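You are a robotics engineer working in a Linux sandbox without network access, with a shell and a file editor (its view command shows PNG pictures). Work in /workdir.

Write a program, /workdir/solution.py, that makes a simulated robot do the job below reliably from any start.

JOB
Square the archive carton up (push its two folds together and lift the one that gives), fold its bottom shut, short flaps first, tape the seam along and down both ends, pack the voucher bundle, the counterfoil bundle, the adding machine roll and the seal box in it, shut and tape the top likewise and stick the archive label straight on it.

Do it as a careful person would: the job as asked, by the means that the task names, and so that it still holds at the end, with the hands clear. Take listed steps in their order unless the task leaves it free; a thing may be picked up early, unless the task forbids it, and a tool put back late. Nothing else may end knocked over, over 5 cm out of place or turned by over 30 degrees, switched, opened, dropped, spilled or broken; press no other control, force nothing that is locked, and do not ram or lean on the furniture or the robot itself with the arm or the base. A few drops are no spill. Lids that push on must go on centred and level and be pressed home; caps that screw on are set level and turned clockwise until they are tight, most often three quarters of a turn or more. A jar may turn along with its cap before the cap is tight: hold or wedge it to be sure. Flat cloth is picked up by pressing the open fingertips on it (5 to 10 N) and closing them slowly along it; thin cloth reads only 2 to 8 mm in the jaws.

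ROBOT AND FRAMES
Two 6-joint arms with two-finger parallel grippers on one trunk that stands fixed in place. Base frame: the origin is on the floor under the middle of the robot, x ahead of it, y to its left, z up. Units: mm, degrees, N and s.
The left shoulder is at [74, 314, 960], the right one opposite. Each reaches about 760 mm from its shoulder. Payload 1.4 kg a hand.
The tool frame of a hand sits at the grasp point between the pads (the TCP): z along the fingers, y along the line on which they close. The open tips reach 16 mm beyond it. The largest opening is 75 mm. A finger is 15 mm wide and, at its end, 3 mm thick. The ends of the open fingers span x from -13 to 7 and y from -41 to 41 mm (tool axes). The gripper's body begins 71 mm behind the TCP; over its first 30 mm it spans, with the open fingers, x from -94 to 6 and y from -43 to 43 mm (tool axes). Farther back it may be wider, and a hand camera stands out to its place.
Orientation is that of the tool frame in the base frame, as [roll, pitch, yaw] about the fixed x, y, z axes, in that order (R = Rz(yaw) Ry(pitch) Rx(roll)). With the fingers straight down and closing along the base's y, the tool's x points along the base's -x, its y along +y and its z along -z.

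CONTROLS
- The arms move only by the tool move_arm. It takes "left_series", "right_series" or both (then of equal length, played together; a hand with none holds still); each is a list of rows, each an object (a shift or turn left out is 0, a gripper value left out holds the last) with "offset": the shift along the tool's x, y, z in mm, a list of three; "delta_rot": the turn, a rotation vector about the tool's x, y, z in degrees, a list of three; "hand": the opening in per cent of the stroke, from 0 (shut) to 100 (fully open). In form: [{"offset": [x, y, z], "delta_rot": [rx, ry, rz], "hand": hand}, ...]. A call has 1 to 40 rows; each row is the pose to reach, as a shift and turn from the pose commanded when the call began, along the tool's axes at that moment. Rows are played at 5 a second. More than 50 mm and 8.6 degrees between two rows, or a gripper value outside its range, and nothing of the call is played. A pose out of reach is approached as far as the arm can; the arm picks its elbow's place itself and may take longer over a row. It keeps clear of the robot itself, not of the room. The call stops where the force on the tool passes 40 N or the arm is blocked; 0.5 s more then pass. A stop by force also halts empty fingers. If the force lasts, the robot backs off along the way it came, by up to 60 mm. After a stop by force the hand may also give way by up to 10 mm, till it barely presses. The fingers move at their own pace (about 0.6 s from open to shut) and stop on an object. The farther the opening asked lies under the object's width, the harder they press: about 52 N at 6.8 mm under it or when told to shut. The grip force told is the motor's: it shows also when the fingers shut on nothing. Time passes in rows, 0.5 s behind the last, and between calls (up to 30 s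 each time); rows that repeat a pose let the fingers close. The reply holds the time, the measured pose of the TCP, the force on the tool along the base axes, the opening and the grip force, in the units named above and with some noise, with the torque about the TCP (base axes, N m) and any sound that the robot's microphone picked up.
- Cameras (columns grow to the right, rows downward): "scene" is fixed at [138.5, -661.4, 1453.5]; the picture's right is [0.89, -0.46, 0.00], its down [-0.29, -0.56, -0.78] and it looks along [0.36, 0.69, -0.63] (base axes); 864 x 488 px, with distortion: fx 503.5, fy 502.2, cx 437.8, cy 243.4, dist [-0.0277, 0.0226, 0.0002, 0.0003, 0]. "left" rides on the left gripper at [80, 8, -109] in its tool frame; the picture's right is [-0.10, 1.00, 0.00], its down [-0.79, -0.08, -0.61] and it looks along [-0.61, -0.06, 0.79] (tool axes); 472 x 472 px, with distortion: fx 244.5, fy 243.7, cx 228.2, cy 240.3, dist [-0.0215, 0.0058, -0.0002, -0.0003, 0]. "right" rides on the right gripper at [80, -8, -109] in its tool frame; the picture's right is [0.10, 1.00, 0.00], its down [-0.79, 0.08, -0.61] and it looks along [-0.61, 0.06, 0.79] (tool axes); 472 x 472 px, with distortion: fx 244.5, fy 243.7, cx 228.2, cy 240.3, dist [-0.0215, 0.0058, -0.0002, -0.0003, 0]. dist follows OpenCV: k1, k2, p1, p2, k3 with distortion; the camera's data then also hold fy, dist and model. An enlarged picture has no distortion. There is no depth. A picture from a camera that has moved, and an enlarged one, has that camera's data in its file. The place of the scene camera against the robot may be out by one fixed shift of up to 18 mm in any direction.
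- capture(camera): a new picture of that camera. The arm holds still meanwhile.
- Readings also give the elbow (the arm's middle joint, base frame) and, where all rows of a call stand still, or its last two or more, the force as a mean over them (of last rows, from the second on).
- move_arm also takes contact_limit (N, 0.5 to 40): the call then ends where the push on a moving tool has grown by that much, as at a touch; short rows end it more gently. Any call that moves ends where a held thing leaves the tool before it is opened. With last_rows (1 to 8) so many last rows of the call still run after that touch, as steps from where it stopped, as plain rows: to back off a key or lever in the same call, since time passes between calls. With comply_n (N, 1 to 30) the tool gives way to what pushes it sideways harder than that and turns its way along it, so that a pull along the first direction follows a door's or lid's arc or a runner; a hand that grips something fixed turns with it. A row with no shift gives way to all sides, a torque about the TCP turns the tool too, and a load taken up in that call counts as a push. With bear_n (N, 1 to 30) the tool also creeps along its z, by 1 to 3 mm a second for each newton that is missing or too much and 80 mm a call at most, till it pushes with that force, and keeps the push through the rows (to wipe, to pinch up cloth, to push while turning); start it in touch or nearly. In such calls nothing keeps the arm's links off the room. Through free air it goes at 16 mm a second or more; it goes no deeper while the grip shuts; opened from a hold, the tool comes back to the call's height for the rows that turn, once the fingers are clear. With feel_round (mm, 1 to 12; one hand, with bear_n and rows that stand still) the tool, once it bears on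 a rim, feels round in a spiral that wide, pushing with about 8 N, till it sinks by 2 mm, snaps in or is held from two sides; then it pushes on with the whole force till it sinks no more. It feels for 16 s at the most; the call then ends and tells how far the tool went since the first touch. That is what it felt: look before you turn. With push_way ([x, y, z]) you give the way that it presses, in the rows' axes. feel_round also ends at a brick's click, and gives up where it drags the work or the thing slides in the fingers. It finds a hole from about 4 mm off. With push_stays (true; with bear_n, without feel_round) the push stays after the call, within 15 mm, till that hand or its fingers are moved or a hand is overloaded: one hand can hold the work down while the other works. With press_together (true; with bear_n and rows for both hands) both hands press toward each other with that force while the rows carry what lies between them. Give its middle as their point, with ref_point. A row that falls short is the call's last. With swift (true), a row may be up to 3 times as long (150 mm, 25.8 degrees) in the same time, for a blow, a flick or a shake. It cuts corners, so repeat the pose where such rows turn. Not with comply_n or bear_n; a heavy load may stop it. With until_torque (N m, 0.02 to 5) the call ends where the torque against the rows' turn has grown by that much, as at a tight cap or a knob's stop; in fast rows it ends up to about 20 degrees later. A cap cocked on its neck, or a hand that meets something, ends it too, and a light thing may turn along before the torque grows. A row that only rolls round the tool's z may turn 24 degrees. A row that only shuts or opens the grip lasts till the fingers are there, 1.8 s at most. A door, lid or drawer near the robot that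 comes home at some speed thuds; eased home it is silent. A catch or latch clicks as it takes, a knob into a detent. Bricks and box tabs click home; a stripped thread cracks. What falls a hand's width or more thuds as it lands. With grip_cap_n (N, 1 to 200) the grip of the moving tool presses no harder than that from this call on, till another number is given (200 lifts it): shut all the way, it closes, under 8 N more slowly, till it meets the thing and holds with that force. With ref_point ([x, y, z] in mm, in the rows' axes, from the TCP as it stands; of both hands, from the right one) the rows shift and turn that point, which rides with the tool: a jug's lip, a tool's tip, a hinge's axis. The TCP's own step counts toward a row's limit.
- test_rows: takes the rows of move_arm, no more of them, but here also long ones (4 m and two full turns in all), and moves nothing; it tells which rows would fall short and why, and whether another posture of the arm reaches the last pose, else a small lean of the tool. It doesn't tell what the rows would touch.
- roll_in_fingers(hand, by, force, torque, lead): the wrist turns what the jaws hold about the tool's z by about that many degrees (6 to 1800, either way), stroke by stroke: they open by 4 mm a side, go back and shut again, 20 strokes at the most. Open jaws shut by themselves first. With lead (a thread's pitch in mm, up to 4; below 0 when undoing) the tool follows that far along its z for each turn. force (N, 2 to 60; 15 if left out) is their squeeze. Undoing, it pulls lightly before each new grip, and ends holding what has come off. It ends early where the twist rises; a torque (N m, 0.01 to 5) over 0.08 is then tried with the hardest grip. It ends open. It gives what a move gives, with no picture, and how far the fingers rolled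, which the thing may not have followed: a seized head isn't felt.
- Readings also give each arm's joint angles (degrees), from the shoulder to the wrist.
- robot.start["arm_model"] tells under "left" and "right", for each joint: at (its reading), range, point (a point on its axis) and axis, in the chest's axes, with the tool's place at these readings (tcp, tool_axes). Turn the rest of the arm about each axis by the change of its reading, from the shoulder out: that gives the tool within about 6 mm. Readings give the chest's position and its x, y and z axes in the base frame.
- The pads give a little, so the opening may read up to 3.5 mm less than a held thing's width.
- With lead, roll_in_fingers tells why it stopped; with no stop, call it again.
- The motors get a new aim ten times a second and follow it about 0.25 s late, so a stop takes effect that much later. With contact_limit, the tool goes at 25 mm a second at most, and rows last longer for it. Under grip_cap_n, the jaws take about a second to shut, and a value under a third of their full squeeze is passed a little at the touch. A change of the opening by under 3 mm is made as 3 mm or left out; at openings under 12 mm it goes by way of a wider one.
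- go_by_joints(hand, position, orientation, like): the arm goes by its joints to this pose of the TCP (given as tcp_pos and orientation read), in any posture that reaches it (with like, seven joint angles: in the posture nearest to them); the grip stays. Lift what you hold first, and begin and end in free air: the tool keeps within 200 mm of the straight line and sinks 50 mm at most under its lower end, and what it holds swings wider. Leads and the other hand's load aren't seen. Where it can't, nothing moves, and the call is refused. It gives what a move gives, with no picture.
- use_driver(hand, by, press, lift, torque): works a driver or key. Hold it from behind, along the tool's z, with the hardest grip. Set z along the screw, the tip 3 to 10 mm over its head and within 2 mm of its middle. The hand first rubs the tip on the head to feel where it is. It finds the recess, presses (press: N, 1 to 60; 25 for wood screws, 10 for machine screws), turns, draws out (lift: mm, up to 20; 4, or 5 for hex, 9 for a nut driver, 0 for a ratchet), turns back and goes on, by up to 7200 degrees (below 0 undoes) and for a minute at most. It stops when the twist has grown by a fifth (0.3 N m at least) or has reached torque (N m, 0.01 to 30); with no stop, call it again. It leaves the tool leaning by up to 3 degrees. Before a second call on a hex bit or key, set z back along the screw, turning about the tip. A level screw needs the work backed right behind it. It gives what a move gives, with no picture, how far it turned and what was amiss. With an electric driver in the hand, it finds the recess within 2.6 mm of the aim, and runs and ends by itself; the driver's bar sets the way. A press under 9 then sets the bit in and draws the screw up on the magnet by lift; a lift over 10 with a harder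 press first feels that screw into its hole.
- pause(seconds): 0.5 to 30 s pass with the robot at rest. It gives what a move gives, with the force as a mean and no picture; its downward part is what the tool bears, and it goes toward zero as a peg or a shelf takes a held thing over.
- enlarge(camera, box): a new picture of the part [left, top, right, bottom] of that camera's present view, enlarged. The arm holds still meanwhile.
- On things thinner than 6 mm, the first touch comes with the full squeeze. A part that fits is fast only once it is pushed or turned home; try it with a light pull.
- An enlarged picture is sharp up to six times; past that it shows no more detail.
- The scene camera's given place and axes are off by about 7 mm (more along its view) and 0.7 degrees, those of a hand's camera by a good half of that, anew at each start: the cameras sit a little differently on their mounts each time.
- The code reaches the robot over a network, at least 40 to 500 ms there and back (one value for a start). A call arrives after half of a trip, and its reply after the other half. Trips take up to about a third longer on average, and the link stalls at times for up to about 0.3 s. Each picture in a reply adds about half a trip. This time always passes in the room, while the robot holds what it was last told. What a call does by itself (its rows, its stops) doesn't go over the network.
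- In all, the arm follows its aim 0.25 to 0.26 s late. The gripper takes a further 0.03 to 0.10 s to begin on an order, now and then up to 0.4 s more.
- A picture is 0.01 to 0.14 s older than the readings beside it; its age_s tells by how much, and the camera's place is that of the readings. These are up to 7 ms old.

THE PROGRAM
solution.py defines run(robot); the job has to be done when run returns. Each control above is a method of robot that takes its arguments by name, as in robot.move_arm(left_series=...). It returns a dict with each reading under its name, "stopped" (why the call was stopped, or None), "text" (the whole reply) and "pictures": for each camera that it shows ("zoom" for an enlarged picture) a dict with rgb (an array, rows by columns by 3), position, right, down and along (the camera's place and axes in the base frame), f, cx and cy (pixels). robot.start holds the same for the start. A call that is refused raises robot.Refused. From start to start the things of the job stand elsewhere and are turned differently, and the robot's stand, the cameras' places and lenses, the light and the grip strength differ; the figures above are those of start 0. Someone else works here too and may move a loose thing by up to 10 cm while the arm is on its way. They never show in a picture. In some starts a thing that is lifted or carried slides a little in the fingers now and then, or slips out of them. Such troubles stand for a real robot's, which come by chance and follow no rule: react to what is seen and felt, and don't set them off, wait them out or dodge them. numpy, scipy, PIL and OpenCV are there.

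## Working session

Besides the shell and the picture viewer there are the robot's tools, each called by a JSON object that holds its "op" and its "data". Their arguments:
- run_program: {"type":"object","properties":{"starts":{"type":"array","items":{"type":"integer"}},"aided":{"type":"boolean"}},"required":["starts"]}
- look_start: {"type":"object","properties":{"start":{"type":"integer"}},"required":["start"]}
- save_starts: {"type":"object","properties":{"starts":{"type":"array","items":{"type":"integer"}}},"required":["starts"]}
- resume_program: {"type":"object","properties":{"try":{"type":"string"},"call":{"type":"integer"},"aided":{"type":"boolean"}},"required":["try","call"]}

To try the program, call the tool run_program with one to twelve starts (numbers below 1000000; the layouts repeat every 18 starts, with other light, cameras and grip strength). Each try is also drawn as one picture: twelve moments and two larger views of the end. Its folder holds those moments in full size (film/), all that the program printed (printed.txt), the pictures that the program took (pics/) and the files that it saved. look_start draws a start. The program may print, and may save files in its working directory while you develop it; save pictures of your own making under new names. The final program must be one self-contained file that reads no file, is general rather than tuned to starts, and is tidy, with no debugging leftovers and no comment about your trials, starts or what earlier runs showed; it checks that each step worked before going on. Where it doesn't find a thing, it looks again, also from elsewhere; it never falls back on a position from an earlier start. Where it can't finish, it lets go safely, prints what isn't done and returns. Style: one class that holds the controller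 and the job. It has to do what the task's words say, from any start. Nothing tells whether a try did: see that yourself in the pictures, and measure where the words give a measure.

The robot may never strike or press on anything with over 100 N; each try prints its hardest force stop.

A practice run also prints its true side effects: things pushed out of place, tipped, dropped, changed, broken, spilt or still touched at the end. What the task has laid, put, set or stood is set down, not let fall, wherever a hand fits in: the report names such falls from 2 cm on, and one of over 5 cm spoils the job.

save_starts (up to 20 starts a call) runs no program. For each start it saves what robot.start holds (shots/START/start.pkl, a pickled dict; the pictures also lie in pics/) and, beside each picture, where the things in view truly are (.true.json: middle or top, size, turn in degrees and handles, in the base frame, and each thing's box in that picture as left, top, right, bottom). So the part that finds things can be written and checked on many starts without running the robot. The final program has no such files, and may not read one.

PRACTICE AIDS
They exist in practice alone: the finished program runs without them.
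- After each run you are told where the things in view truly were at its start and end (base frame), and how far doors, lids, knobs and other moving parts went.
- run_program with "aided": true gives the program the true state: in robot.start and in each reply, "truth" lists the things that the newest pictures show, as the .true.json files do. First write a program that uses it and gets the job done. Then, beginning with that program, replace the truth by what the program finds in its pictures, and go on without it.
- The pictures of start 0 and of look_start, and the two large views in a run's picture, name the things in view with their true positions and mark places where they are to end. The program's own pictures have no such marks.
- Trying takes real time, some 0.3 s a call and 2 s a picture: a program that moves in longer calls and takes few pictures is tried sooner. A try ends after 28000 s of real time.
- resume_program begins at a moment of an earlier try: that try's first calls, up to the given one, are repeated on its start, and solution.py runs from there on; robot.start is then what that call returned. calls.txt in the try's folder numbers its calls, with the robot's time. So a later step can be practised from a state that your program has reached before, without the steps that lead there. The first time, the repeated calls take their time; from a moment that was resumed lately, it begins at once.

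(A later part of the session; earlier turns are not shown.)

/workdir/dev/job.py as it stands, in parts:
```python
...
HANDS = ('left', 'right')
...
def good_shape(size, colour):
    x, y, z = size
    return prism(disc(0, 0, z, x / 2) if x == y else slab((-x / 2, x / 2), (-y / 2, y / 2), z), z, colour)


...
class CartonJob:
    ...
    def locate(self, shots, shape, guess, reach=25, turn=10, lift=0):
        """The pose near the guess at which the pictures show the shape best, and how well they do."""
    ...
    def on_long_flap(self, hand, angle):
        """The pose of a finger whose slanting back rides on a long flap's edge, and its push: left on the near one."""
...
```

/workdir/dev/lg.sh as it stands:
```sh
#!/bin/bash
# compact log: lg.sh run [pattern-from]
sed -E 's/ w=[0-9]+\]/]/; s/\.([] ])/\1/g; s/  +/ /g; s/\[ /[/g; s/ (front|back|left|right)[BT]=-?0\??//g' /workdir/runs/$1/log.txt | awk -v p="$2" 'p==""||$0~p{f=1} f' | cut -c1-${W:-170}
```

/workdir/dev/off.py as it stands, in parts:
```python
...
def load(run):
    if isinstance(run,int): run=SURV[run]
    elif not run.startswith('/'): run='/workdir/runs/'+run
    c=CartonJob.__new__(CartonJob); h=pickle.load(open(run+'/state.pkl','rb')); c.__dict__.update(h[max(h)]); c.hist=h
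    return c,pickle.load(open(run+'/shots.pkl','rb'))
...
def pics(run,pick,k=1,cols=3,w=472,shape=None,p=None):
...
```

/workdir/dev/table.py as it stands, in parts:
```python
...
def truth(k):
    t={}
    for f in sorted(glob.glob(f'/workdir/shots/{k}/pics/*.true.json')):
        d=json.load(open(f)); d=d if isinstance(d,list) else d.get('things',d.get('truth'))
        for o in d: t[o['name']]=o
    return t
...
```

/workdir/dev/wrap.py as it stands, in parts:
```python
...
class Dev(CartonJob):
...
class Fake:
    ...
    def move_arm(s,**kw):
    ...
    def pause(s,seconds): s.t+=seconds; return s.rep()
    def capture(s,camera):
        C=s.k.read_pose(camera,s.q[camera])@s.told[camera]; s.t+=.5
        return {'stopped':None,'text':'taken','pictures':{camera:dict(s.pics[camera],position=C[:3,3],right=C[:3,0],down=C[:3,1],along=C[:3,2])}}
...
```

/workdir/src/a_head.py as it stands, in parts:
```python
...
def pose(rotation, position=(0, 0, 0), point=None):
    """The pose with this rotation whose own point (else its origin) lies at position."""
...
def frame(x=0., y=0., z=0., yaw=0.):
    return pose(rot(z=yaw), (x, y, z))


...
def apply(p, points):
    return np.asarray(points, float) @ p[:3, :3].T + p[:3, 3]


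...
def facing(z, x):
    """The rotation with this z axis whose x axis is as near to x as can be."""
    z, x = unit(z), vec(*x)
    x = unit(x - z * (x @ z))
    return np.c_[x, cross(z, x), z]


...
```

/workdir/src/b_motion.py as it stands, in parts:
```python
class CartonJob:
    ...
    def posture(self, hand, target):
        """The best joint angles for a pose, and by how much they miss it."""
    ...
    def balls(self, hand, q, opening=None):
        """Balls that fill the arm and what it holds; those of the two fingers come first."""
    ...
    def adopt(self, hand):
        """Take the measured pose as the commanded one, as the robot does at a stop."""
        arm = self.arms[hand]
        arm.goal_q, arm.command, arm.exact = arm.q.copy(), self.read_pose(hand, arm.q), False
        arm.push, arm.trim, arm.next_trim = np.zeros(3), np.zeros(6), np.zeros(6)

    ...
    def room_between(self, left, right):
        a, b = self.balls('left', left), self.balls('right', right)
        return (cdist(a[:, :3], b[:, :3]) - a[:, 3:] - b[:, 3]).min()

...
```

```bash
cd /workdir; cat > /tmp/v.py <<'E'
import sys; sys.path.insert(0,'/workdir/dev')
from off import *
c,shots=load('085_start60'); c.obstacles={}
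def room(B,carton,side,a):
    root=vec(side*77,0,45.7); d=vec(-side*sin(a),0,cos(a))
    P=apply(carton,[root+d*t+(0,y,0) for t in np.linspace(0,76,20) for y in np.linspace(-109,109,50)])
    return (cdist(P,B[:,:3])-B[:,3]).min()
for cx,cy in ((440,-30),(487,-11),(440,-57)):
  carton=c.places['carton']=frame(cx,cy,UPRIGHT); print(cx,cy)
  for angle,lean,tilt in ((108,38,.03),(100,38,.03),(96,38,.03),(96,38,.2),(96,28,.03),(96,28,.15),(104,28,.15),(96,20,.15),(104,20,.15),(104,24,.25)):
    outward = vec(0, cos(angle), sin(angle))
    place = vec(-2, (111.5 - 58 * sin(angle)), 41.7 + 58 * cos(angle)) + 2.5 * outward
    tool = carton@pose(facing((tilt, -sin(lean), -cos(lean)), (0, 1, 0)), place,(5, 0, 14))
    q,miss=c.posture('left',tool); B=c.balls('left',q,0)
    far=min(room(B,carton,1,a) for a in range(0,56,5)); near=room(B,carton,-1,0)
    arms=min(c.room_between(q,c.posture('right',c.on_long_flap('right',a)[0])[0]) for a in (0,15,32,50))
    print(' ',angle,lean,tilt,'miss',miss,'far %.0f near %.0f arms %.0f'%(far,near,arms))
E
python3 /tmp/v.py
```

```text
440 -30
  108 38 0.03 miss [0. 0.] far -6 near 30 arms 21
  100 38 0.03 miss [0. 0.] far -2 near 30 arms 18
  96 38 0.03 miss [0. 0.] far -2 near 30 arms 18
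  96 38 0.2 miss [0. 0.] far 8 near 12 arms 16
  96 28 0.03 miss [0. 0.] far 0 near 30 arms -3
  96 28 0.15 miss [0. 0.] far 6 near 19 arms -4
  104 28 0.15 miss [0. 0.] far 5 near 18 arms -3
  96 20 0.15 miss [0. 0.] far 7 near 19 arms -20
  104 20 0.15 miss [0. 0.] far 4 near 18 arms -16
  104 24 0.25 miss [0. 0.] far 10 near 7 arms -10
487 -11
  108 38 0.03 miss [0. 0.] far -6 near 30 arms 21
  100 38 0.03 miss [0. 0.] far -2 near 30 arms 19
  96 38 0.03 miss [0. 0.] far -1 near 30 arms 18
  96 38 0.2 miss [0. 0.] far 8 near 13 arms 16
  96 28 0.03 miss [0. 0.] far 1 near 30 arms -3
  96 28 0.15 miss [0. 0.] far 6 near 19 arms -4
  104 28 0.15 miss [0. 0.] far 4 near 18 arms -3
  96 20 0.15 miss [0. 0.] far 7 near 20 arms -20
  104 20 0.15 miss [0. 0.] far 4 near 19 arms -16
  104 24 0.25 miss [0. 0.] far 9 near 8 arms -9
440 -57
  108 38 0.03 miss [0. 0.] far -6 near 30 arms 21
  100 38 0.03 miss [0. 0.] far -2 near 30 arms 18
  96 38 0.03 miss [0. 0.] far -1 near 30 arms 18
  96 38 0.2 miss [0. 0.] far 8 near 12 arms 15
  96 28 0.03 miss [0. 0.] far 1 near 30 arms -3
  96 28 0.15 miss [0. 0.] far 6 near 19 arms -4
  104 28 0.15 miss [0. 0.] far 5 near 18 arms -3
  96 20 0.15 miss [0. 0.] far 7 near 19 arms -20
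  104 20 0.15 miss [0. 0.] far 4 near 19 arms -17
  104 24 0.25 miss [0. 0.] far 10 near 7 arms -10
```

```bash
cd /workdir; W=160 bash dev/lg.sh 085_start54 "MARK pack" | head -12; W=160 bash dev/lg.sh 085_start69 "MARK tape_bottom" | grep -vE '^\[[0-9]+ t=[0-9]+\] carton' | sed -n 8,30p; cat > /tmp/v2.py <<'E'
import sys; sys.path.insert(0,'/workdir/dev')
from off import *
c,S=pics('085_start69',lambda s:120<s.n<150,cols=4,w=420); print([(s.n,s.truth['red tape gun']) for s in S[-2:]])
E
python3 /tmp/v2.py
```

```text
[224 t=403] MARK pack
[227 t=411] score 0.34 0 from guess [1.9 0 ]
[230 t=416] score 0.56 0 from guess [1.2 0.5]
[230 t=416] FOUND voucher bundle 0 [453.5 287.6 762 ] -91.5 err [7.5 5.6] 1.5 age 0
[233 t=420] score 0.35 0 from guess [3 0.5]
[236 t=424] score 0.59 0 from guess [0.8 0 ]
[236 t=424] FOUND voucher bundle 0 [453.4 286.9 762 ] -91.5 err [7.4 4.9] 1.5 age 0
[239 t=429] score 0.35 0 from guess [2.3 0.5]
[242 t=433] score 0.59 0 from guess [0.7 0.3]
[242 t=433] FOUND voucher bundle 0 [453.5 287.6 762 ] -91.8 err [7.5 5.6] 1.2 age 0
[245 t=437] score 0.34 0 from guess [3 0.5]
[248 t=442] score 0.58 0 from guess [0.8 0.5]
[130 t=260] FOUND carton 0 [460.1 -23.7 871.3] 60.7 err [-3.6 8.2] -1.3 age 0
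[133 t=265] score 0.42 0 from guess [2.4 1 ]
[133 t=265] FOUND gun 0 [582.3 -360.8 791 ] -90.5 err [-6.7 4.2] 0.5 age 0
[134 t=268] grasp:1273 r p[564 -309 841] lag[0 -0 -1] F[-4 -0 0] o42
[135 t=269] grasp:1276 r p[563 -309 826] lag[0 0 1] F[6 1 0] o42
[136 t=271] grasp:1276 r p[564 -309 799] lag[-1 0 -4] F[0 1 1] o42
[137 t=272] grasp:1276 r p[564 -309 795] lag[-0 0 -0] F[1 -0 0] o42
[139 t=276] take_gun:1374 r p[555 -308 922] lag[-2 -1 3] F[3 -2 -4] o25
[140 t=276] STOP move_arm stopped in row 1 (right hand): the held thing left the tool; the commanded pose is now the measured one
[140 t=276] l p [336.5 377.6 954.6] lag [0 0 0] 0.0 F [-0.4 -0.2 -0.9] op 0.0
[140 t=276] r p [569.9 -312.2 945 ] lag [0 0 0] 0.0 F [1.4 -0.5 1.2] op 0.0
[140 t=276] TROUBLE RuntimeError: stopped in row 1 (right hand): the held thing left the tool; the commanded pose is now the measured one [('lay_tape', 1396), (
[146 t=282] score 0.47 1 from guess [0.8 0.5]
[146 t=282] FOUND carton 1 [459.6 -24.3 871.3] 60.2 err [-4.1 7.5] -1.8 age 0
[149 t=290] score 0.26 0 from guess [8.6 10.7]
[152 t=294] score 0.24 0 from guess [141 1.2]
[155 t=297] score 0.25 0 from guess [133.3 13.2]
[158 t=300] score 0.27 0 from guess [139.1 9.5]
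[158 t=300] TROUBLE RuntimeError: the gun is not to be seen [('take_gun', 1370), ('hover', 1264), ('find', 40)]
[161 t=304] score 0.26 0 from guess [81.1 23.7]
[164 t=309] score 0.24 0 from guess [85.2 6.2]
[167 t=312] score 0.27 0 from guess [99.1 14.7]
[170 t=315] score 0.26 0 from guess [100.8 14.9]
[(148, {'name': 'red tape gun', 'centre': [581.0, -322.0, 833.0], 'size': [307.0, 125.0, 58.0], 'yaw': -55.0, 'tilt': 38, 'foot_top_z': [718.0, 948.0], 'handles': [[522.0, -264.0, 880.0]], 'n': 148}), (149, {'name': 'red tape gun', 'centre': [581.0, -322.0, 833.0], 'size': [307.0, 125.0, 58.0], 'yaw': -55.0, 'tilt': 38, 'foot_top_z': [718.0, 948.0], 'handles': [[522.0, -264.0, 880.0]], 'n': 149})]
```

View /workdir/sheet.png

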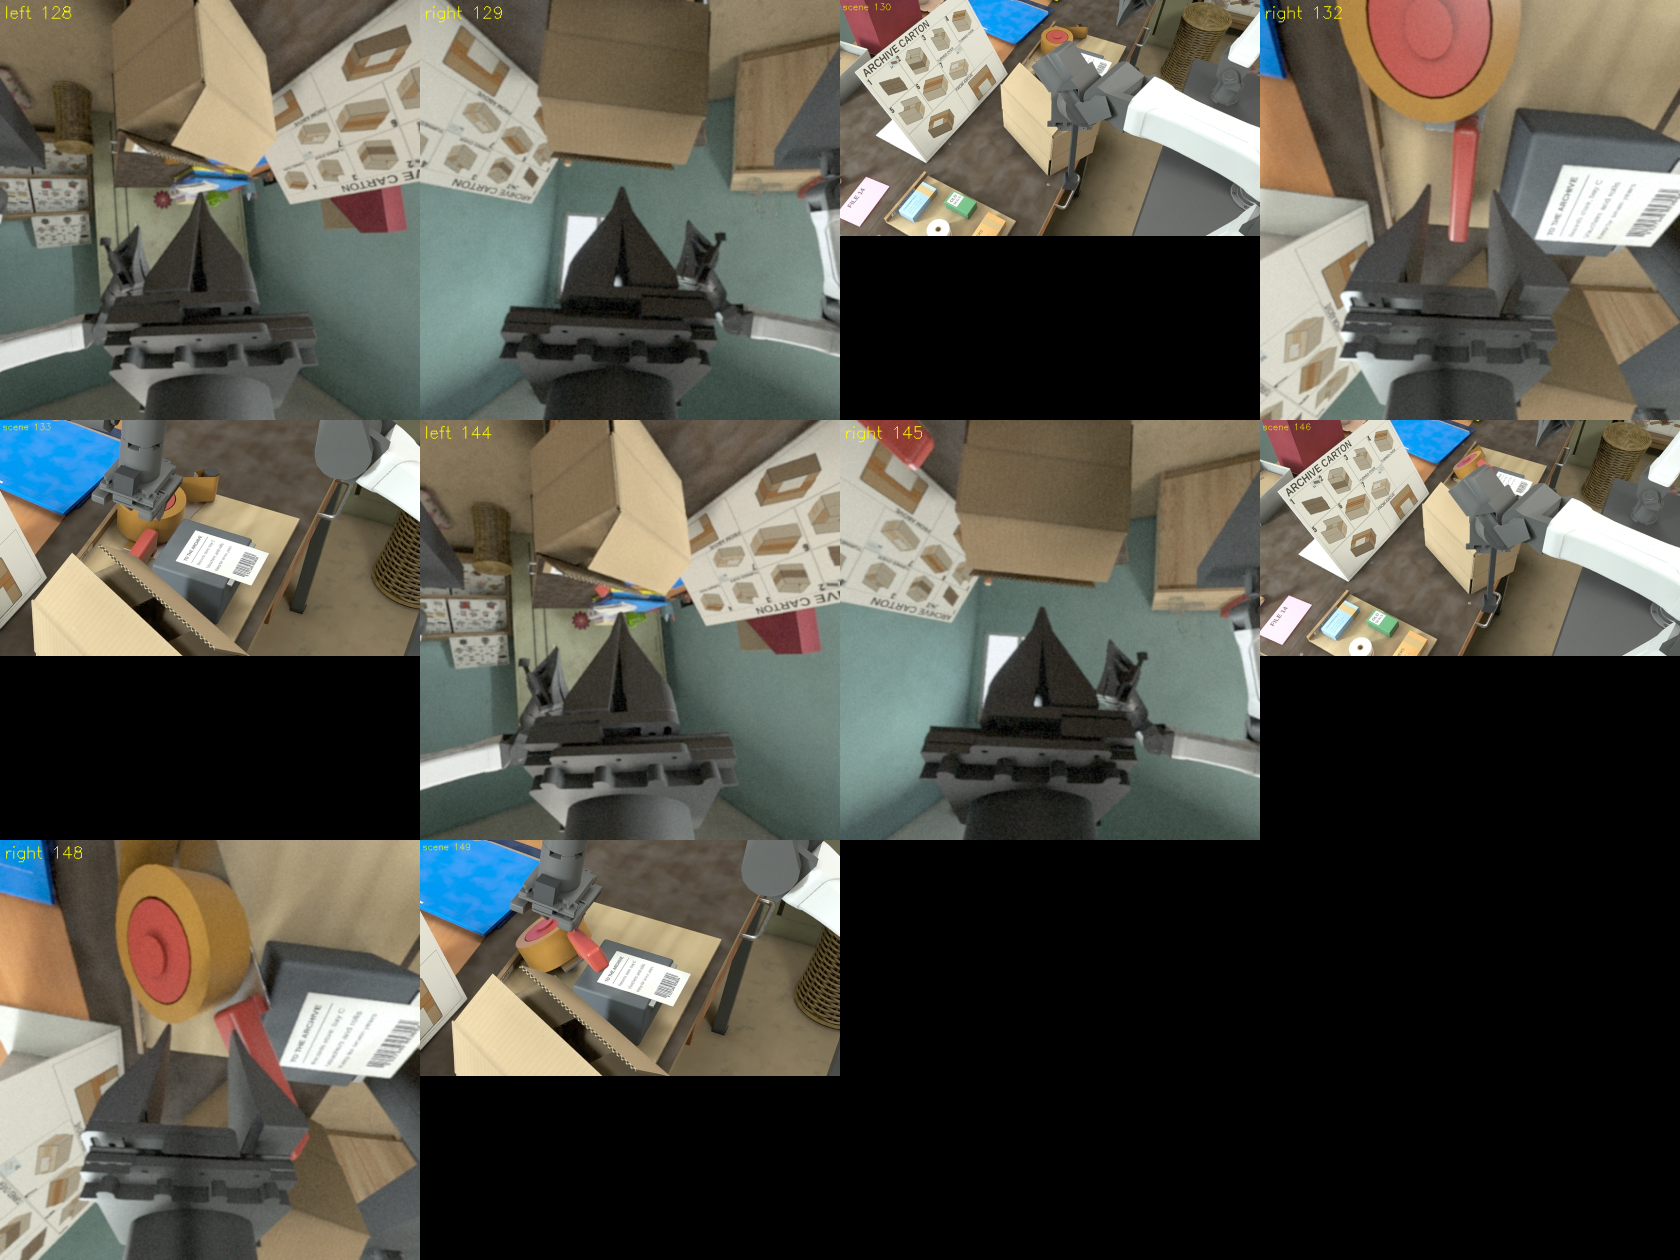

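```bash
cd /workdir; cat > /tmp/v2.py <<'E'
import sys; sys.path.insert(0,'/workdir/dev')
from off import *
c,shots=load('085_start54'); g=good_shape(*GOODS['voucher bundle'])
c,S=pics('085_start54',lambda s:225<s.n<231,cols=4,w=400,shape=g,p=c.places['voucher bundle'])
for s in S:
    p,sc=c.locate([s],g,c.places['voucher bundle'],24,12); print(s.camera,s.n,p[:2,3],'%.2f'%sc,c.white[s.camera])
E
python3 /tmp/v2.py; sed -n 136,141p runs/085_start69/calls.txt; grep -E "heard" runs/085_start69/log.txt | head -3
```

```text
left 226 [455.  287.5] 0.38 [243.  226.2 205. ]
scene 227 [450.5 287.7] 0.41 [219. 206. 190.]
left 229 [453.9 287.6] 0.61 [243.  226.2 205. ]
scene 230 [449.8 276.8] 0.25 [219. 206. 190.]
136 270.6 s move_arm
137 271.9 s move_arm
138 273.5 s move_arm
139 275.6 s move_arm
140 276.5 s move_arm
141 280.5 s move_arm
```

View /workdir/sheet.png

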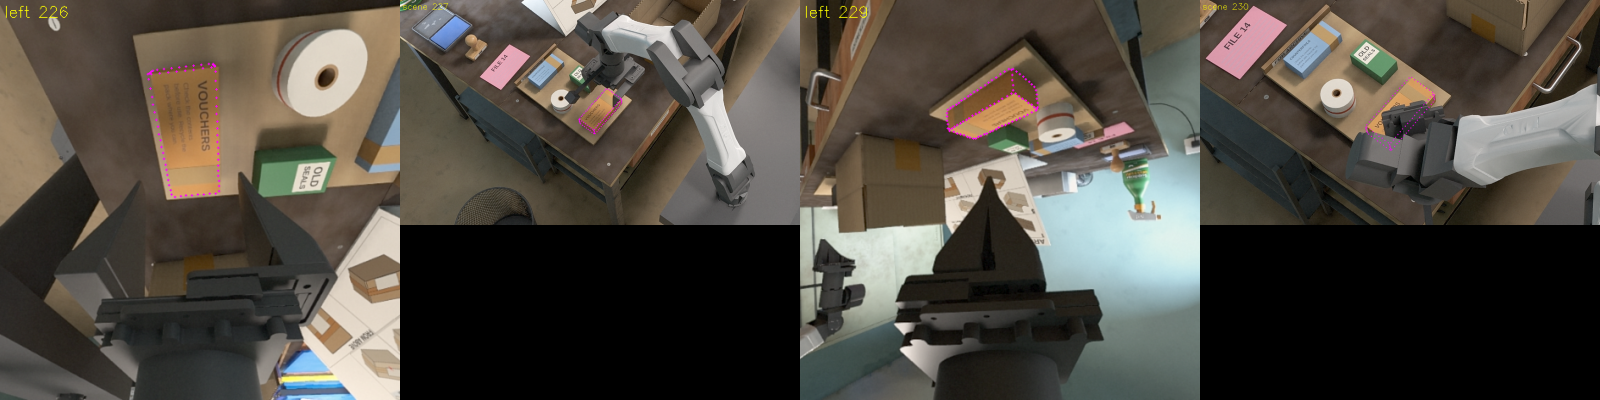

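```bash
cd /workdir; grep MARK runs/085_start69/log.txt | head; cat > solution.py <<'E'
import sys
sys.path.insert(0,'/workdir/dev')
from wrap import *
def run(robot):
    c=Dev(robot,('085_start69',120))
    c.n=138
    for h in HANDS: c.adopt(h)
    print(robot.start['right_opening'],robot.start['right_finger_force'])
    for i in range(9):
        r=robot.move_arm(right_series=[{'offset':[0,0,-8],'delta_rot':[0,0,0]},{'offset':[0,0,-16],'delta_rot':[0,0,0]}])
        p=robot.capture(camera='right')
        g=[t for t in p['truth'] if 'gun' in t['name']]
        print(r['time'],r['right_tcp_pos'],r['right_opening'],r['right_finger_force'],r['right_wrist_force'],r['right_wrist_torque'],r['stopped'],[(t['centre'],t['yaw'],t.get('tilt')) for t in g])
        if r['stopped']: break
    r=robot.pause(seconds=8); print(r['right_opening'],r['stopped'])
E
```

```text
[0 t=0 w=0] MARK look_round
[30 t=46 w=311] MARK square_up
[81 t=166 w=443] MARK stand_tube
[92 t=193 w=476] MARK fold_bottom
[120 t=241 w=539] MARK tape_bottom
[194 t=344 w=675] MARK END
```

{"op": "resume_program", "data": {"try": "085_start69", "call": 138, "aided": true}}

```text
start 69: the program ran to its end; ended at 295 s after 19 calls; force stops 0; side effects: tape gun is still touched; picture: runs/086_start69/film.png
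truly, at the start (base frame, mm): archive carton middle [500.0, 95.0, 752.0], turned -71.0 degrees; voucher bundle middle [469.0, 326.0, 776.0], turned -93.0 degrees; archive carton inside top [462.0, 82.0, 828.0], turned -71.0 degrees; counterfoil bundle middle [666.0, 316.0, 774.0], turned -93.0 degrees; adding machine roll middle [570.0, 365.0, 781.0], turned -93.0 degrees; seal box middle [565.0, 277.0, 777.0], turned -93.0 degrees; archive label middle [443.0, -292.0, 837.0], turned -91.0 degrees; archive carton front bottom flap middle [421.0, 67.0, 752.0], turned to 0.0 degrees (shut 90.0, open 0.0); archive carton left bottom flap middle [413.0, 102.0, 758.0], turned to 0.0 degrees (shut 90.0, open 0.0); archive carton back bottom flap middle [469.0, -74.0, 761.0], turned to 0.0 degrees (shut 90.0, open 0.0); archive carton left wall middle [488.0, 128.0, 758.0], turned to 2.0 degrees (shut 90.0, open 0.0); archive carton back wall middle [549.0, -47.0, 761.0], turned to 178.0 degrees (shut 90.0, open 0.0); label feeder middle [469.0, -292.0, 799.0], turned -91.0 degrees; archive carton left top flap middle [564.0, 154.0, 758.0], turned to 0.0 degrees (shut 90.0, open 0.0); archive carton front top flap middle [579.0, 122.0, 752.0], turned to 0.0 degrees (shut 90.0, open 0.0); archive carton back top flap middle [628.0, -20.0, 761.0], turned to 0.0 degrees (shut 90.0, open 0.0)
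truly, at the end (base frame, mm): archive carton middle [428.0, -99.0, 871.0], turned -28.0 degrees; voucher bundle middle [469.0, 326.0, 776.0], turned -93.0 degrees; counterfoil bundle middle [666.0, 316.0, 774.0], turned -93.0 degrees; adding machine roll middle [570.0, 365.0, 781.0], turned -93.0 degrees; seal box middle [565.0, 277.0, 777.0], turned -93.0 degrees; archive label middle [443.0, -292.0, 837.0], turned -91.0 degrees; red tape gun middle [584.0, -356.0, 880.0], turned -90.0 degrees; label feeder middle [469.0, -292.0, 799.0], turned -91.0 degrees; tape board middle [524.0, -363.0, 764.0], turned -91.0 degrees; archive carton right wall middle [566.0, -86.0, 871.0], turned to 87.4 degrees (shut 90.0, open 0.0); archive carton right top flap middle [566.0, -86.0, 792.0], turned to -0.0 degrees (shut 90.0, open 0.0); archive carton right bottom flap middle [533.0, -66.0, 913.0], turned to 91.1 degrees (shut 90.0, open 0.0); archive carton front top flap middle [429.0, -98.0, 788.0], turned to 0.9 degrees (shut 90.0, open 0.0); archive carton front bottom flap middle [442.0, -72.0, 941.0], turned to 51.3 degrees (shut 90.0, open 0.0); goods board middle [570.0, 321.0, 764.0], turned -93.0 degrees; archive carton back bottom flap middle [493.0, 7.0, 941.0], turned to 51.2 degrees (shut 90.0, open 0.0)
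truly, parts that move: archive carton front bottom flap turns from 90 (shut) to 0 (open) degrees: 0 at the start, 0 to 90.4 on the way, 51.3 at the end; archive carton left bottom flap turns from 90 (shut) to 0 (open) degrees: 0 at the start, 0 to 161.1 on the way, 91 at the end; archive carton back bottom flap turns from 90 (shut) to 0 (open) degrees: 0 at the start, -7.5 to 90.4 on the way, 51.2 at the end; archive carton left wall turns from 90 (shut) to 0 (open) degrees: 2 at the start, 2 to 135 on the way, 87.4 at the end; archive carton back wall turns from 90 (shut) to 0 (open) degrees: 178 at the start, 45 to 178 on the way, 92.6 at the end; archive carton left top flap turns from 90 (shut) to 0 (open) degrees: 0 at the start, 0 to 0.1 on the way, 0.1 at the end; archive carton front top flap turns from 90 (shut) to 0 (open) degrees: 0 at the start, 0 to 2 on the way, 0.9 at the end; archive carton back top flap turns from 90 (shut) to 0 (open) degrees: 0 at the start, 0 to 1.6 on the way, 0.9 at the end
21.8 60.3
274.6 [574.3, -303.1, 802.0] 21.8 59.4 [1.4, 0.3, -3.3] [0.13, 0.0, 0.02] None [([584.0, -361.0, 793.0], -90.0, 2)]
276.1 [569.5, -301.1, 809.4] 21.8 60.5 [-5.3, -0.4, -3.5] [0.33, 0.07, 0.02] None [([580.0, -359.0, 800.0], -90.0, 3)]
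277.7 [569.4, -300.3, 824.0] 21.8 59.9 [-5.6, -0.9, -4.3] [0.3, 0.02, 0.01] None [([580.0, -359.0, 814.0], -90.0, 3)]
279.1 [570.2, -301.7, 840.7] 21.8 59.9 [-2.4, 0.0, -5.0] [0.26, 0.02, -0.03] None [([580.0, -359.0, 830.0], -90.0, 3)]
280.6 [571.2, -301.5, 860.2] 21.8 59.9 [-3.2, 0.1, -4.6] [0.31, 0.06, -0.02] None [([581.0, -358.0, 850.0], -90.0, 3)]
282.0 [570.7, -301.4, 877.1] 21.8 60.1 [-2.1, -0.7, -4.4] [0.3, 0.01, 0.02] None [([581.0, -358.0, 867.0], -90.0, 3)]
283.6 [573.6, -298.6, 886.1] 21.8 60.5 [4.0, 0.0, -3.4] [0.35, -0.04, 0.01] None [([582.0, -356.0, 873.0], -90.0, 3)]
284.9 [572.1, -299.5, 884.2] 21.8 60.3 [2.0, -0.2, -5.1] [0.35, 0.02, -0.01] None [([582.0, -356.0, 873.0], -90.0, 3)]
286.3 [573.3, -299.4, 890.8] 21.8 60.1 [1.8, -0.4, -3.9] [0.29, -0.04, 0.03] None [([584.0, -356.0, 879.0], -90.0, 3)]
21.8 None
```

```bash
cd /workdir; ls; wc -l src/*; cat src/a_head.py
```

```text
all_scenes.png
dev
pics
runs
sheet.png
shots
solution.py
src
src_084
start0
  192 src/a_head.py
   98 src/a_shapes.py
  417 src/b_motion.py
  112 src/c_calibration.py
  156 src/d_sight.py
  205 src/e_erect.py
  184 src/f_fold.py
  186 src/g_tape.py
    3 src/z_tail.py
 1553 total
"""Erect, pack, tape and label the archive carton with two soft arms.

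Units are mm, degrees and N. A pose is a 4 x 4 matrix in the base frame. The carton's frame
is level and lies at its middle, with y along its length.
"""
import itertools
from collections import namedtuple
from contextlib import suppress
from types import SimpleNamespace

import cv2
import numpy as np
from scipy.ndimage import map_coordinates
from scipy.spatial.distance import cdist
from scipy.spatial.transform import Rotation

HANDS = ('left', 'right')
SIDE = {'left': 1, 'right': -1}
OTHER = {'left': 'right', 'right': 'left'}
SHUT = dict.fromkeys(HANDS, 0)
FREE = dict.fromkeys(HANDS, (0, 0, 0))
TIP = (0, 0, 14)

# Arm: degrees per N m that the servos give and that the links bend unseen by the readings; the gears' play.
GIVE = np.degrees(1 / np.array([80, 80, 80, 12, 10.5, 10]))
FLEX = np.array([0, .055, .05, .3, .5, 0])
PLAY = np.array([0, 0, 0, .18, .14, 0])
# The arm is unsteady with its elbow straighter than this.
LEAST_ELBOW = 32
POSTURES = ([0, 40, 90, 0, 90, 0], [0, 40, 90, 0, 90, 90], [0, 40, 90, 0, 90, -90],
            [0, 60, 60, -40, 30, 0], [0, 60, 60, -40, 150, 0])
PARKED = np.array([-15., 10, 100, 65, 90, 0])
# Postures from which either arm sees the desk.
SURVEY = ([41, -14, 87, 79, 117, 90], [-42, 39, 85, 84, 28, 90], [-53, 19, 109, 81, 27, 58],
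          [64, -18, 131, 76, 154, -42], [-7, 9, 148, -65, 55, -53], [-54, -23, 104, 68, 26, -90],
          [-20, 20, 103, 79, 35, -111], [5, 20, 95, 62, 90, 0])
# Balls (x, y, z, radius) that fill a finger and the gripper's body, in the tool frame.
FINGER = np.array([[2, 0, 11, 4], [0, 0, -2, 7], [-2, 0, -18, 9], [-20, 0, -16, 7], [-4, 0, -38, 11],
                   [-26, 0, -38, 11], [-46, 0, -38, 9], [-70, 0, -54, 11]], float)
PALM = np.array([[x, y, -77, 17] for x in (-77, -43, -9) for y in (-28, 0, 28)]
                + [[-44, 0, z, 30] for z in (-110, -140, -170)] + [[-44, y, -108, 12] for y in (-38, 38)]
                + [[84, 0, -116, 20], [55, 0, -116, 10], [30, 0, -118, 10], [5, 0, -120, 10]], float)
# What a hand holds, in the tool frame: balls that fill it, its weight and where that acts, and its working point.
# It was taken at the pose rest.
Load = namedtuple('Load', 'name balls weight middle contact rest')
NO_LOAD = Load(None, np.zeros((0, 4)), 0, (0, 0, 0), (0, 0, 12), None)

DESK, BOARD = 750, 762
# Heights of the carton's middle: lying, standing on its open flaps, and standing on its shut bottom.
LYING, ON_FLAPS, UPRIGHT = DESK + 77, DESK + 121.3, DESK + 47.3
LID = 47.3
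# An end of the carton: how far its (short, long) flaps are folded.
OPEN, FOLDED, TAPED = (0, 0), (90, 50), (90, 90)
# Colours as parts of the leaflet's white.
WHITE, TAN, TAPE, RED = (1.15, 1.19, 1.24), (.86, .74, .57), (.86, .6, .26), (.9, .31, .28)
GOODS = {'voucher bundle': ((112, 50, 28), (1.08, .78, .45)), 'counterfoil bundle': ((96, 44, 24), (.72, .86, 1.02)),
         'adding machine roll': ((53, 53, 38), WHITE), 'seal box': ((70, 40, 30), (.48, .77, .55))}
# Their places in the carton (x, y, height over its floor), and how the hand leans to set them there.
BERTHS = dict(zip(GOODS, ((33, 5, 0, 10), (-25, 5, 0, -6), (31, 12, 28, 8), (-25, 8, 24, -5))))


def vec(*values):
    return np.array(values, float)


def unit(v):
    v = np.asarray(v, float)
    return v / np.linalg.norm(v, axis=-1, keepdims=True)


def cross(a, b):
    return vec(a[1] * b[2] - a[2] * b[1], a[2] * b[0] - a[0] * b[2], a[0] * b[1] - a[1] * b[0])


def sin(degrees):
    return np.sin(np.radians(degrees))


def cos(degrees):
    return np.cos(np.radians(degrees))


def rot(x=0., y=0., z=0.):
    """The rotation matrix of a rotation vector."""
    return cv2.Rodrigues(np.radians(vec(x, y, z)))[0]


def rotvec(matrix):
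    v = vec(matrix[2, 1] - matrix[1, 2], matrix[0, 2] - matrix[2, 0], matrix[1, 0] - matrix[0, 1]) / 2
    sine, cosine = np.linalg.norm(v), (np.trace(matrix) - 1) / 2
    if cosine < -.99:
        return Rotation.from_matrix(matrix).as_rotvec(degrees=True)
    return np.degrees(v * (np.arctan2(sine, cosine) / sine if sine > 1e-12 else 1))


def pose(rotation, position=(0, 0, 0), point=None):
    """The pose with this rotation whose own point (else its origin) lies at position."""
    result = np.eye(4)
    result[:3, :3], result[:3, 3] = rotation, position
    if point is not None:
        result[:3, 3] -= rotation @ vec(*point)
    return result


def frame(x=0., y=0., z=0., yaw=0.):
    return pose(rot(z=yaw), (x, y, z))


def nudge(six):
    return pose(rot(*six[:3]), six[3:6])


def inverse(p):
    return pose(p[:3, :3].T, -p[:3, 3] @ p[:3, :3])


def apply(p, points):
    return np.asarray(points, float) @ p[:3, :3].T + p[:3, 3]


def yaw_of(p):
    return np.degrees(np.arctan2(p[1, 0], p[0, 0]))


def shifted(p, x=0., y=0., z=0.):
    return frame(x, y, z) @ p


def backed(p, distance):
    """A tool pose drawn back along its fingers."""
    return p @ frame(z=-distance)


def turned(p, vector):
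    """A pose turned about its own origin by a rotation vector in base axes."""
    return pose(rot(*vector) @ p[:3, :3], p[:3, 3])


def blend(a, b, t):
    turn = rot(*rotvec(a[:3, :3].T @ b[:3, :3]) * t)
    return pose(a[:3, :3] @ turn, a[:3, 3] * (1 - t) + b[:3, 3] * t)


def apart(a, b):
    """The distance and the angle between two poses."""
    return vec(np.linalg.norm(a[:3, 3] - b[:3, 3]), np.linalg.norm(rotvec(a[:3, :3].T @ b[:3, :3])))


def facing(z, x):
    """The rotation with this z axis whose x axis is as near to x as can be."""
    z, x = unit(z), vec(*x)
    x = unit(x - z * (x @ z))
    return np.c_[x, cross(z, x), z]


def leaning(heading, lean, roll=0.):
    """Fingers that point down and, by the angle lean, toward heading; unrolled, the camera is below."""
    return rot(z=heading) @ rot(y=-lean) @ np.diag([-1., 1, -1]) @ rot(z=roll)


def both(function):
    return {hand: function(hand) for hand in HANDS}


def project(shot, points):
    """The pixels at which a picture shows points."""
    local = (np.asarray(points, float) - shot.pose[:3, 3]) @ shot.pose[:3, :3]
    depth = np.maximum(local[..., 2], 1e-3)
    x, y = np.clip(local[..., 0] / depth, -3, 3), np.clip(local[..., 1] / depth, -3, 3)
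    k1, k2, p1, p2 = shot.dist[:4]
    r = x * x + y * y
    gain = 1 + k1 * r + k2 * r * r
    return np.stack([shot.lens[0, 2] + shot.lens[0, 0] * (x * gain + 2 * p1 * x * y + p2 * (r + 2 * x * x)),
                     shot.lens[1, 2] + shot.lens[1, 1] * (y * gain + p1 * (r + 2 * y * y) + 2 * p2 * x * y)], -1)


def rectify(shot, image, plane, size, step):
    """An image of a picture as it looks on the xy plane of a pose, at step mm a pixel."""
    u, v = np.meshgrid(np.arange(0, size[0], step), np.arange(0, size[1], step))
    pixels = project(shot, apply(plane, np.stack([u, v, 0 * u], -1))).astype(np.float32)
    return cv2.remap(image, pixels[..., 0], pixels[..., 1], cv2.INTER_LINEAR)


def least_squares(errors, x, prior, sigma, scale, rounds):
    """Robust Gauss-Newton fit of errors(x), drawn toward a prior; also the errors that are left."""
    x, sigma = np.array(x, float), np.asarray(sigma, float)
    for _ in range(rounds):
        error = errors(x)
        slope = np.array([(errors(x + step) - error) / 1e-3 for step in 1e-3 * np.eye(len(x))])
        weighted = slope / (1 + (error / scale) ** 2)
        x -= np.linalg.solve(weighted @ slope.T + np.diag(sigma ** -2.), weighted @ error + (x - prior) / sigma ** 2)
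    return x, errors(x)
```

```bash
cd /workdir; cat src/f_fold.py
```

```text
    # ------------------------------------------------------------------ folding and packing

    def on_short_flap(self, hand, angle):
        """The pose of a fingertip on a short flap that is folded so far, and the push that holds it there."""
        carton, side = self.places['carton'], SIDE[hand]
        outward = vec(0, side * cos(angle), sin(angle))
        place = vec(-2, side * (111.5 - 58 * sin(angle)), 41.7 + 58 * cos(angle)) + 2.5 * outward
        lean = np.interp(angle, (100, 150), (38, 14))
        tool = pose(facing((.03, -side * sin(lean), -cos(lean)), (0, side, 0)), place,
                    (np.interp(angle, (60, 100), (0, 5)), 0, 14))
        return carton @ tool, carton[:3, :3] @ outward * -np.interp(angle, (0, 40, 100, 120), (1.5, 6.4, 6.4, 3.5))

    def fold_short_flaps(self, over):
        """Fold both short flaps; the hands named bend theirs far over, so that it stays down, and let go."""
        def fold(hands, angles, **options):
            for first, last in zip(angles, angles[1:]):
                self.move(**{hand: [self.on_short_flap(hand, a)[0] for a in np.linspace(first, last, 4)[1:]]
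                             for hand in hands}, speed=50,
                          push={hand: self.on_short_flap(hand, last)[1] for hand in hands}, **options)

        def away(hand, angle, y, z):
            return shifted(self.on_short_flap(hand, angle)[0], *self.places['carton'][:3, :3] @ (0, SIDE[hand] * y, z))

        self.approach(both(lambda hand: [away(hand, 0, y, 0) for y in (30, 0)]))
        fold(HANDS, (0, 20, 45, 70, 92))
        fold(over, (92, 122, 142))
        fold(over, (142, 160), hold=10)
        self.move(**{hand: [away(hand, angle, 0, 0) for angle in (140, 120, 100, 80, 55)] + [away(hand, 55, 50, 55)]
                     for hand in over}, speed=100, push=FREE)

    def on_long_flap(self, hand, angle):
        """The pose of a finger whose slanting back rides on a long flap's edge, and its push: left on the near one."""
        side, late = SIDE[hand], max(0, angle - 50) / 40
        tip = 76 * vec(sin(min(angle, 50)), cos(min(angle, 50))) - ((26, 15) if hand == 'left' else (22, 18))
        tip += (vec(55, 2) - tip) * late
        rotation = (facing((0, -sin(50), -cos(50)), (-1, 0, 0)) if hand == 'left' else
                    rot(y=-35) @ facing((0, sin(50), -cos(50)), (0, -1, 0)))
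        push = (side * np.interp(angle, (0, 20, 50, 90), (2, 3, 3, 0)), 0,
                -np.interp(angle, (0, 20, 50, 70, 90), (2, 3.5, 4, 5.5, 8.5)))
        place = (side * (tip[0] - 76), side * (15 * late - 9) - 5, 45.7 + tip[1])
        return self.places['carton'] @ pose(rotation, place, TIP), self.places['carton'][:3, :3] @ push

    def plough(self, hands, angles):
        """Fold these hands' long flaps through the angles."""
        if angles[0] == 0:
            self.approach({hand: [shifted(self.on_long_flap(hand, 0)[0], -10 * SIDE[hand], 0, 22),
                                  self.on_long_flap(hand, 0)[0]] for hand in hands})
        for first, last in zip(angles, angles[1:]):
            self.move(**{hand: [self.on_long_flap(hand, a)[0] for a in ((first + last) / 2, last)] for hand in hands},
                      speed=50, push={hand: self.on_long_flap(hand, last)[1] for hand in hands})

    def fold_long_flaps(self, angles):
        self.plough(HANDS, angles)
        self.call('pause', seconds=3)
        self.move(**both(lambda hand: [self.on_long_flap(hand, angle)[0] for angle in (70, 50, 35)]
                         + [shifted(self.on_long_flap(hand, 35)[0], 0, 60 * SIDE[hand], 40)]), speed=100, push=FREE)

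    def fold_bottom(self):
        def fold():
            self.fold_short_flaps(HANDS)
            self.find_carton(shape=tube_shape((90, 0)))
            self.fold_long_flaps((0, 15, 32, 50, 68, 80, 90))

        self.change(fold, tube_shape(FOLDED), ON_FLAPS)

    def fold_top(self):
        """The goods leave room to bend only the right short flap over, so the far long flap traps the left one."""
        def fold():
            self.fold_short_flaps(['right'])
            self.plough(['right'], (0, 15, 32, 50))
            held = self.goal('left')
            self.move([shifted(held, 0, 5, 15), shifted(held, 0, 30, 70)], push=FREE)
            self.plough(['left'], (0, 15, 32, 50))
            self.fold_long_flaps((50, 68, 80, 90))

        self.change(fold, tube_shape(FOLDED, TAPED), UPRIGHT)

    def hover(self, name, hand, turn, grasp, opening, height=65):
        """Go above a thing and look again till it is seen to lie there; returns the pose that takes it."""
        for _ in range(4):
            before = self.places[name]
            self.travel(opening={hand: opening}, **{hand: backed(grasp(before), height)})
            self.find(name, [(self.shapes[name], before)], [hand], turn,
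                      [self.capture(hand)] + self.enlarge(before[:3, 3], 300))
            tool = grasp(self.places[name])
            if (apart(self.goal(hand), backed(tool, height)) < (12, 15)).all():
                return tool
        raise RuntimeError(f'the {name} does not stay in its place')

    def grasp(self, name, hand, tool, width, cap=200):
        """Go down to a thing of this width and grip it."""
        self.move(**{hand: backed(tool, 45)}, speed=80)
        for back in (32, 0, 0):
            self.firm(hand)
            self.move(**{hand: backed(tool, back)}, speed=60, least=2)
            if self.where(hand)[2, 3] > self.goal(hand)[2, 3] + 14:
                raise RuntimeError(f'the fingers landed on the {name}')
        if abs(self.grip(hand, 0, cap) - width + .5) > 5:
            raise RuntimeError(f'the fingers missed the {name}')
        del self.obstacles[name]

    def put_back(self, hand):
        """Set what the hand holds down where it was taken."""
        arm, load = self.arms[hand], self.arms[hand].load
        if not load.name:
            return
        self.travel(**{hand: turned(shifted(load.rest, -10, 0, 130), (0, -25, 0))})
        self.move(**{hand: [shifted(load.rest, z=up) for up in (40, 20)]}, speed=100)
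        for up in (12, -1):
            self.firm(hand)
            self.move(**{hand: shifted(load.rest, z=up)}, speed=30)
        arm.load = load._replace(weight=0)
        self.move(**{hand: load.rest}, least=3)
        self.grip(hand, arm.opening + 20)
        arm.load = NO_LOAD
        self.add_obstacle(load.name, self.places[load.name], corners(self.shapes[load.name]))
        self.move(**{hand: backed(load.rest, 75)})

    def draw_nearer(self, name):
        """Slide a good that lies at the end of the left hand's reach toward the robot."""
        finger = pose(leaning(0, 35), apply(self.places[name], (0, 0, GOODS[name][0][2])), TIP)
        self.approach({'left': [shifted(finger, z=up) for up in (40, 0)]})
        self.press({'left': (0, 0, -4)})
        self.move(shifted(finger, -26), speed=30, push={'left': (-2, 0, -4)}, hold=2)
        self.press(FREE)
        self.move(shifted(finger, -26, 0, 40), speed=80)
        self.places[name] = shifted(self.places[name], -18)

    def take_good(self, name):
        """Lift a good by its sides, with the left hand as upright as it can be; a long one is gripped off its middle."""
        length, width, height = GOODS[name][0]
        off, opening, turn = 10 * (length > 90), min(75, width + 20), 90 * (length != width)

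        def grasp(p):
            p = p if turn else frame(*p[:3, 3], 90)
            wrists = [self.posture('left', p @ frame(yaw=yaw) @ pose(np.diag([1., -1, -1]), (-off, 0, height - 3)))
                      for yaw in (0, 180)]
            tool = self.true_pose('left', min(wrists, key=lambda item: item[1].sum() + abs(item[0][5]) / 20)[0])
            lowest = apply(tool, [(0, side * opening / 2, 16) for side in (-1, 1)])[:, 2].min()
            return shifted(tool, z=max(0, p[2, 3] + 1 - lowest))

        tool = self.hover(name, 'left', turn, grasp, opening)
        if abs(tool[2, 1]) > sin(9):
            self.draw_nearer(name)
            tool = self.hover(name, 'left', turn, grasp, opening)
        self.grasp(name, 'left', tool, width, 18)
        balls = vec(*[(off + end * (length - width) / 2, 0, height / 2, width * .6) for end in (-1, 1)])
        self.arms['left'].load = NO_LOAD._replace(name=name, balls=balls, weight=1, rest=tool)
        self.move(backed(tool, 65), speed=100)

    def stow(self, name):
        """Set the good that the left hand holds down in the carton."""
        (_, width, height), (x, y, floor, lean), carton = GOODS[name][0], BERTHS[name], self.places['carton']
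        low = floor + height + 4 + width / 2 * sin(abs(lean)) + DESK - UPRIGHT

        def inside(up):
            return carton @ pose(rot(y=-lean) @ rot(z=90) @ np.diag([1., -1, -1]),
                                 (x - min(up, 80) * sin(lean) / cos(lean), y, low + up))

        self.find('carton', [(self.shapes['carton'], carton)], ['right'])
        if (apart(carton, self.places['carton']) > (10, 5)).any():
            carton = self.places['carton']
        self.places['carton'] = carton
        self.travel(inside(190 - floor))
        for way in ((160 - floor,), (110, 70, 40, 14), (0,)):
            self.firm('left')
            self.move([inside(up) for up in way], speed=100 if way[-1] else 35)
            if self.where('left')[2, 3] > self.goal('left')[2, 3] + 15:
                raise RuntimeError(f'the {name} does not go down')
        self.grip('left', self.arms['left'].opening + 9)
        self.release('left')
        self.move([inside(up) for up in (25, 70, 110, 160 - floor)], speed=150)

    def pack_good(self, name):
        if not (abs(apply(inverse(self.places['carton']), self.places[name][:3, 3]))[:2] < (70, 105)).all():
            if not self.arms['left'].load.name:
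                self.take_good(name)
            self.stow(name)

    def pack(self):
        for name in GOODS:
            self.persist(self.pack_good, name)
        self.find_carton()
```

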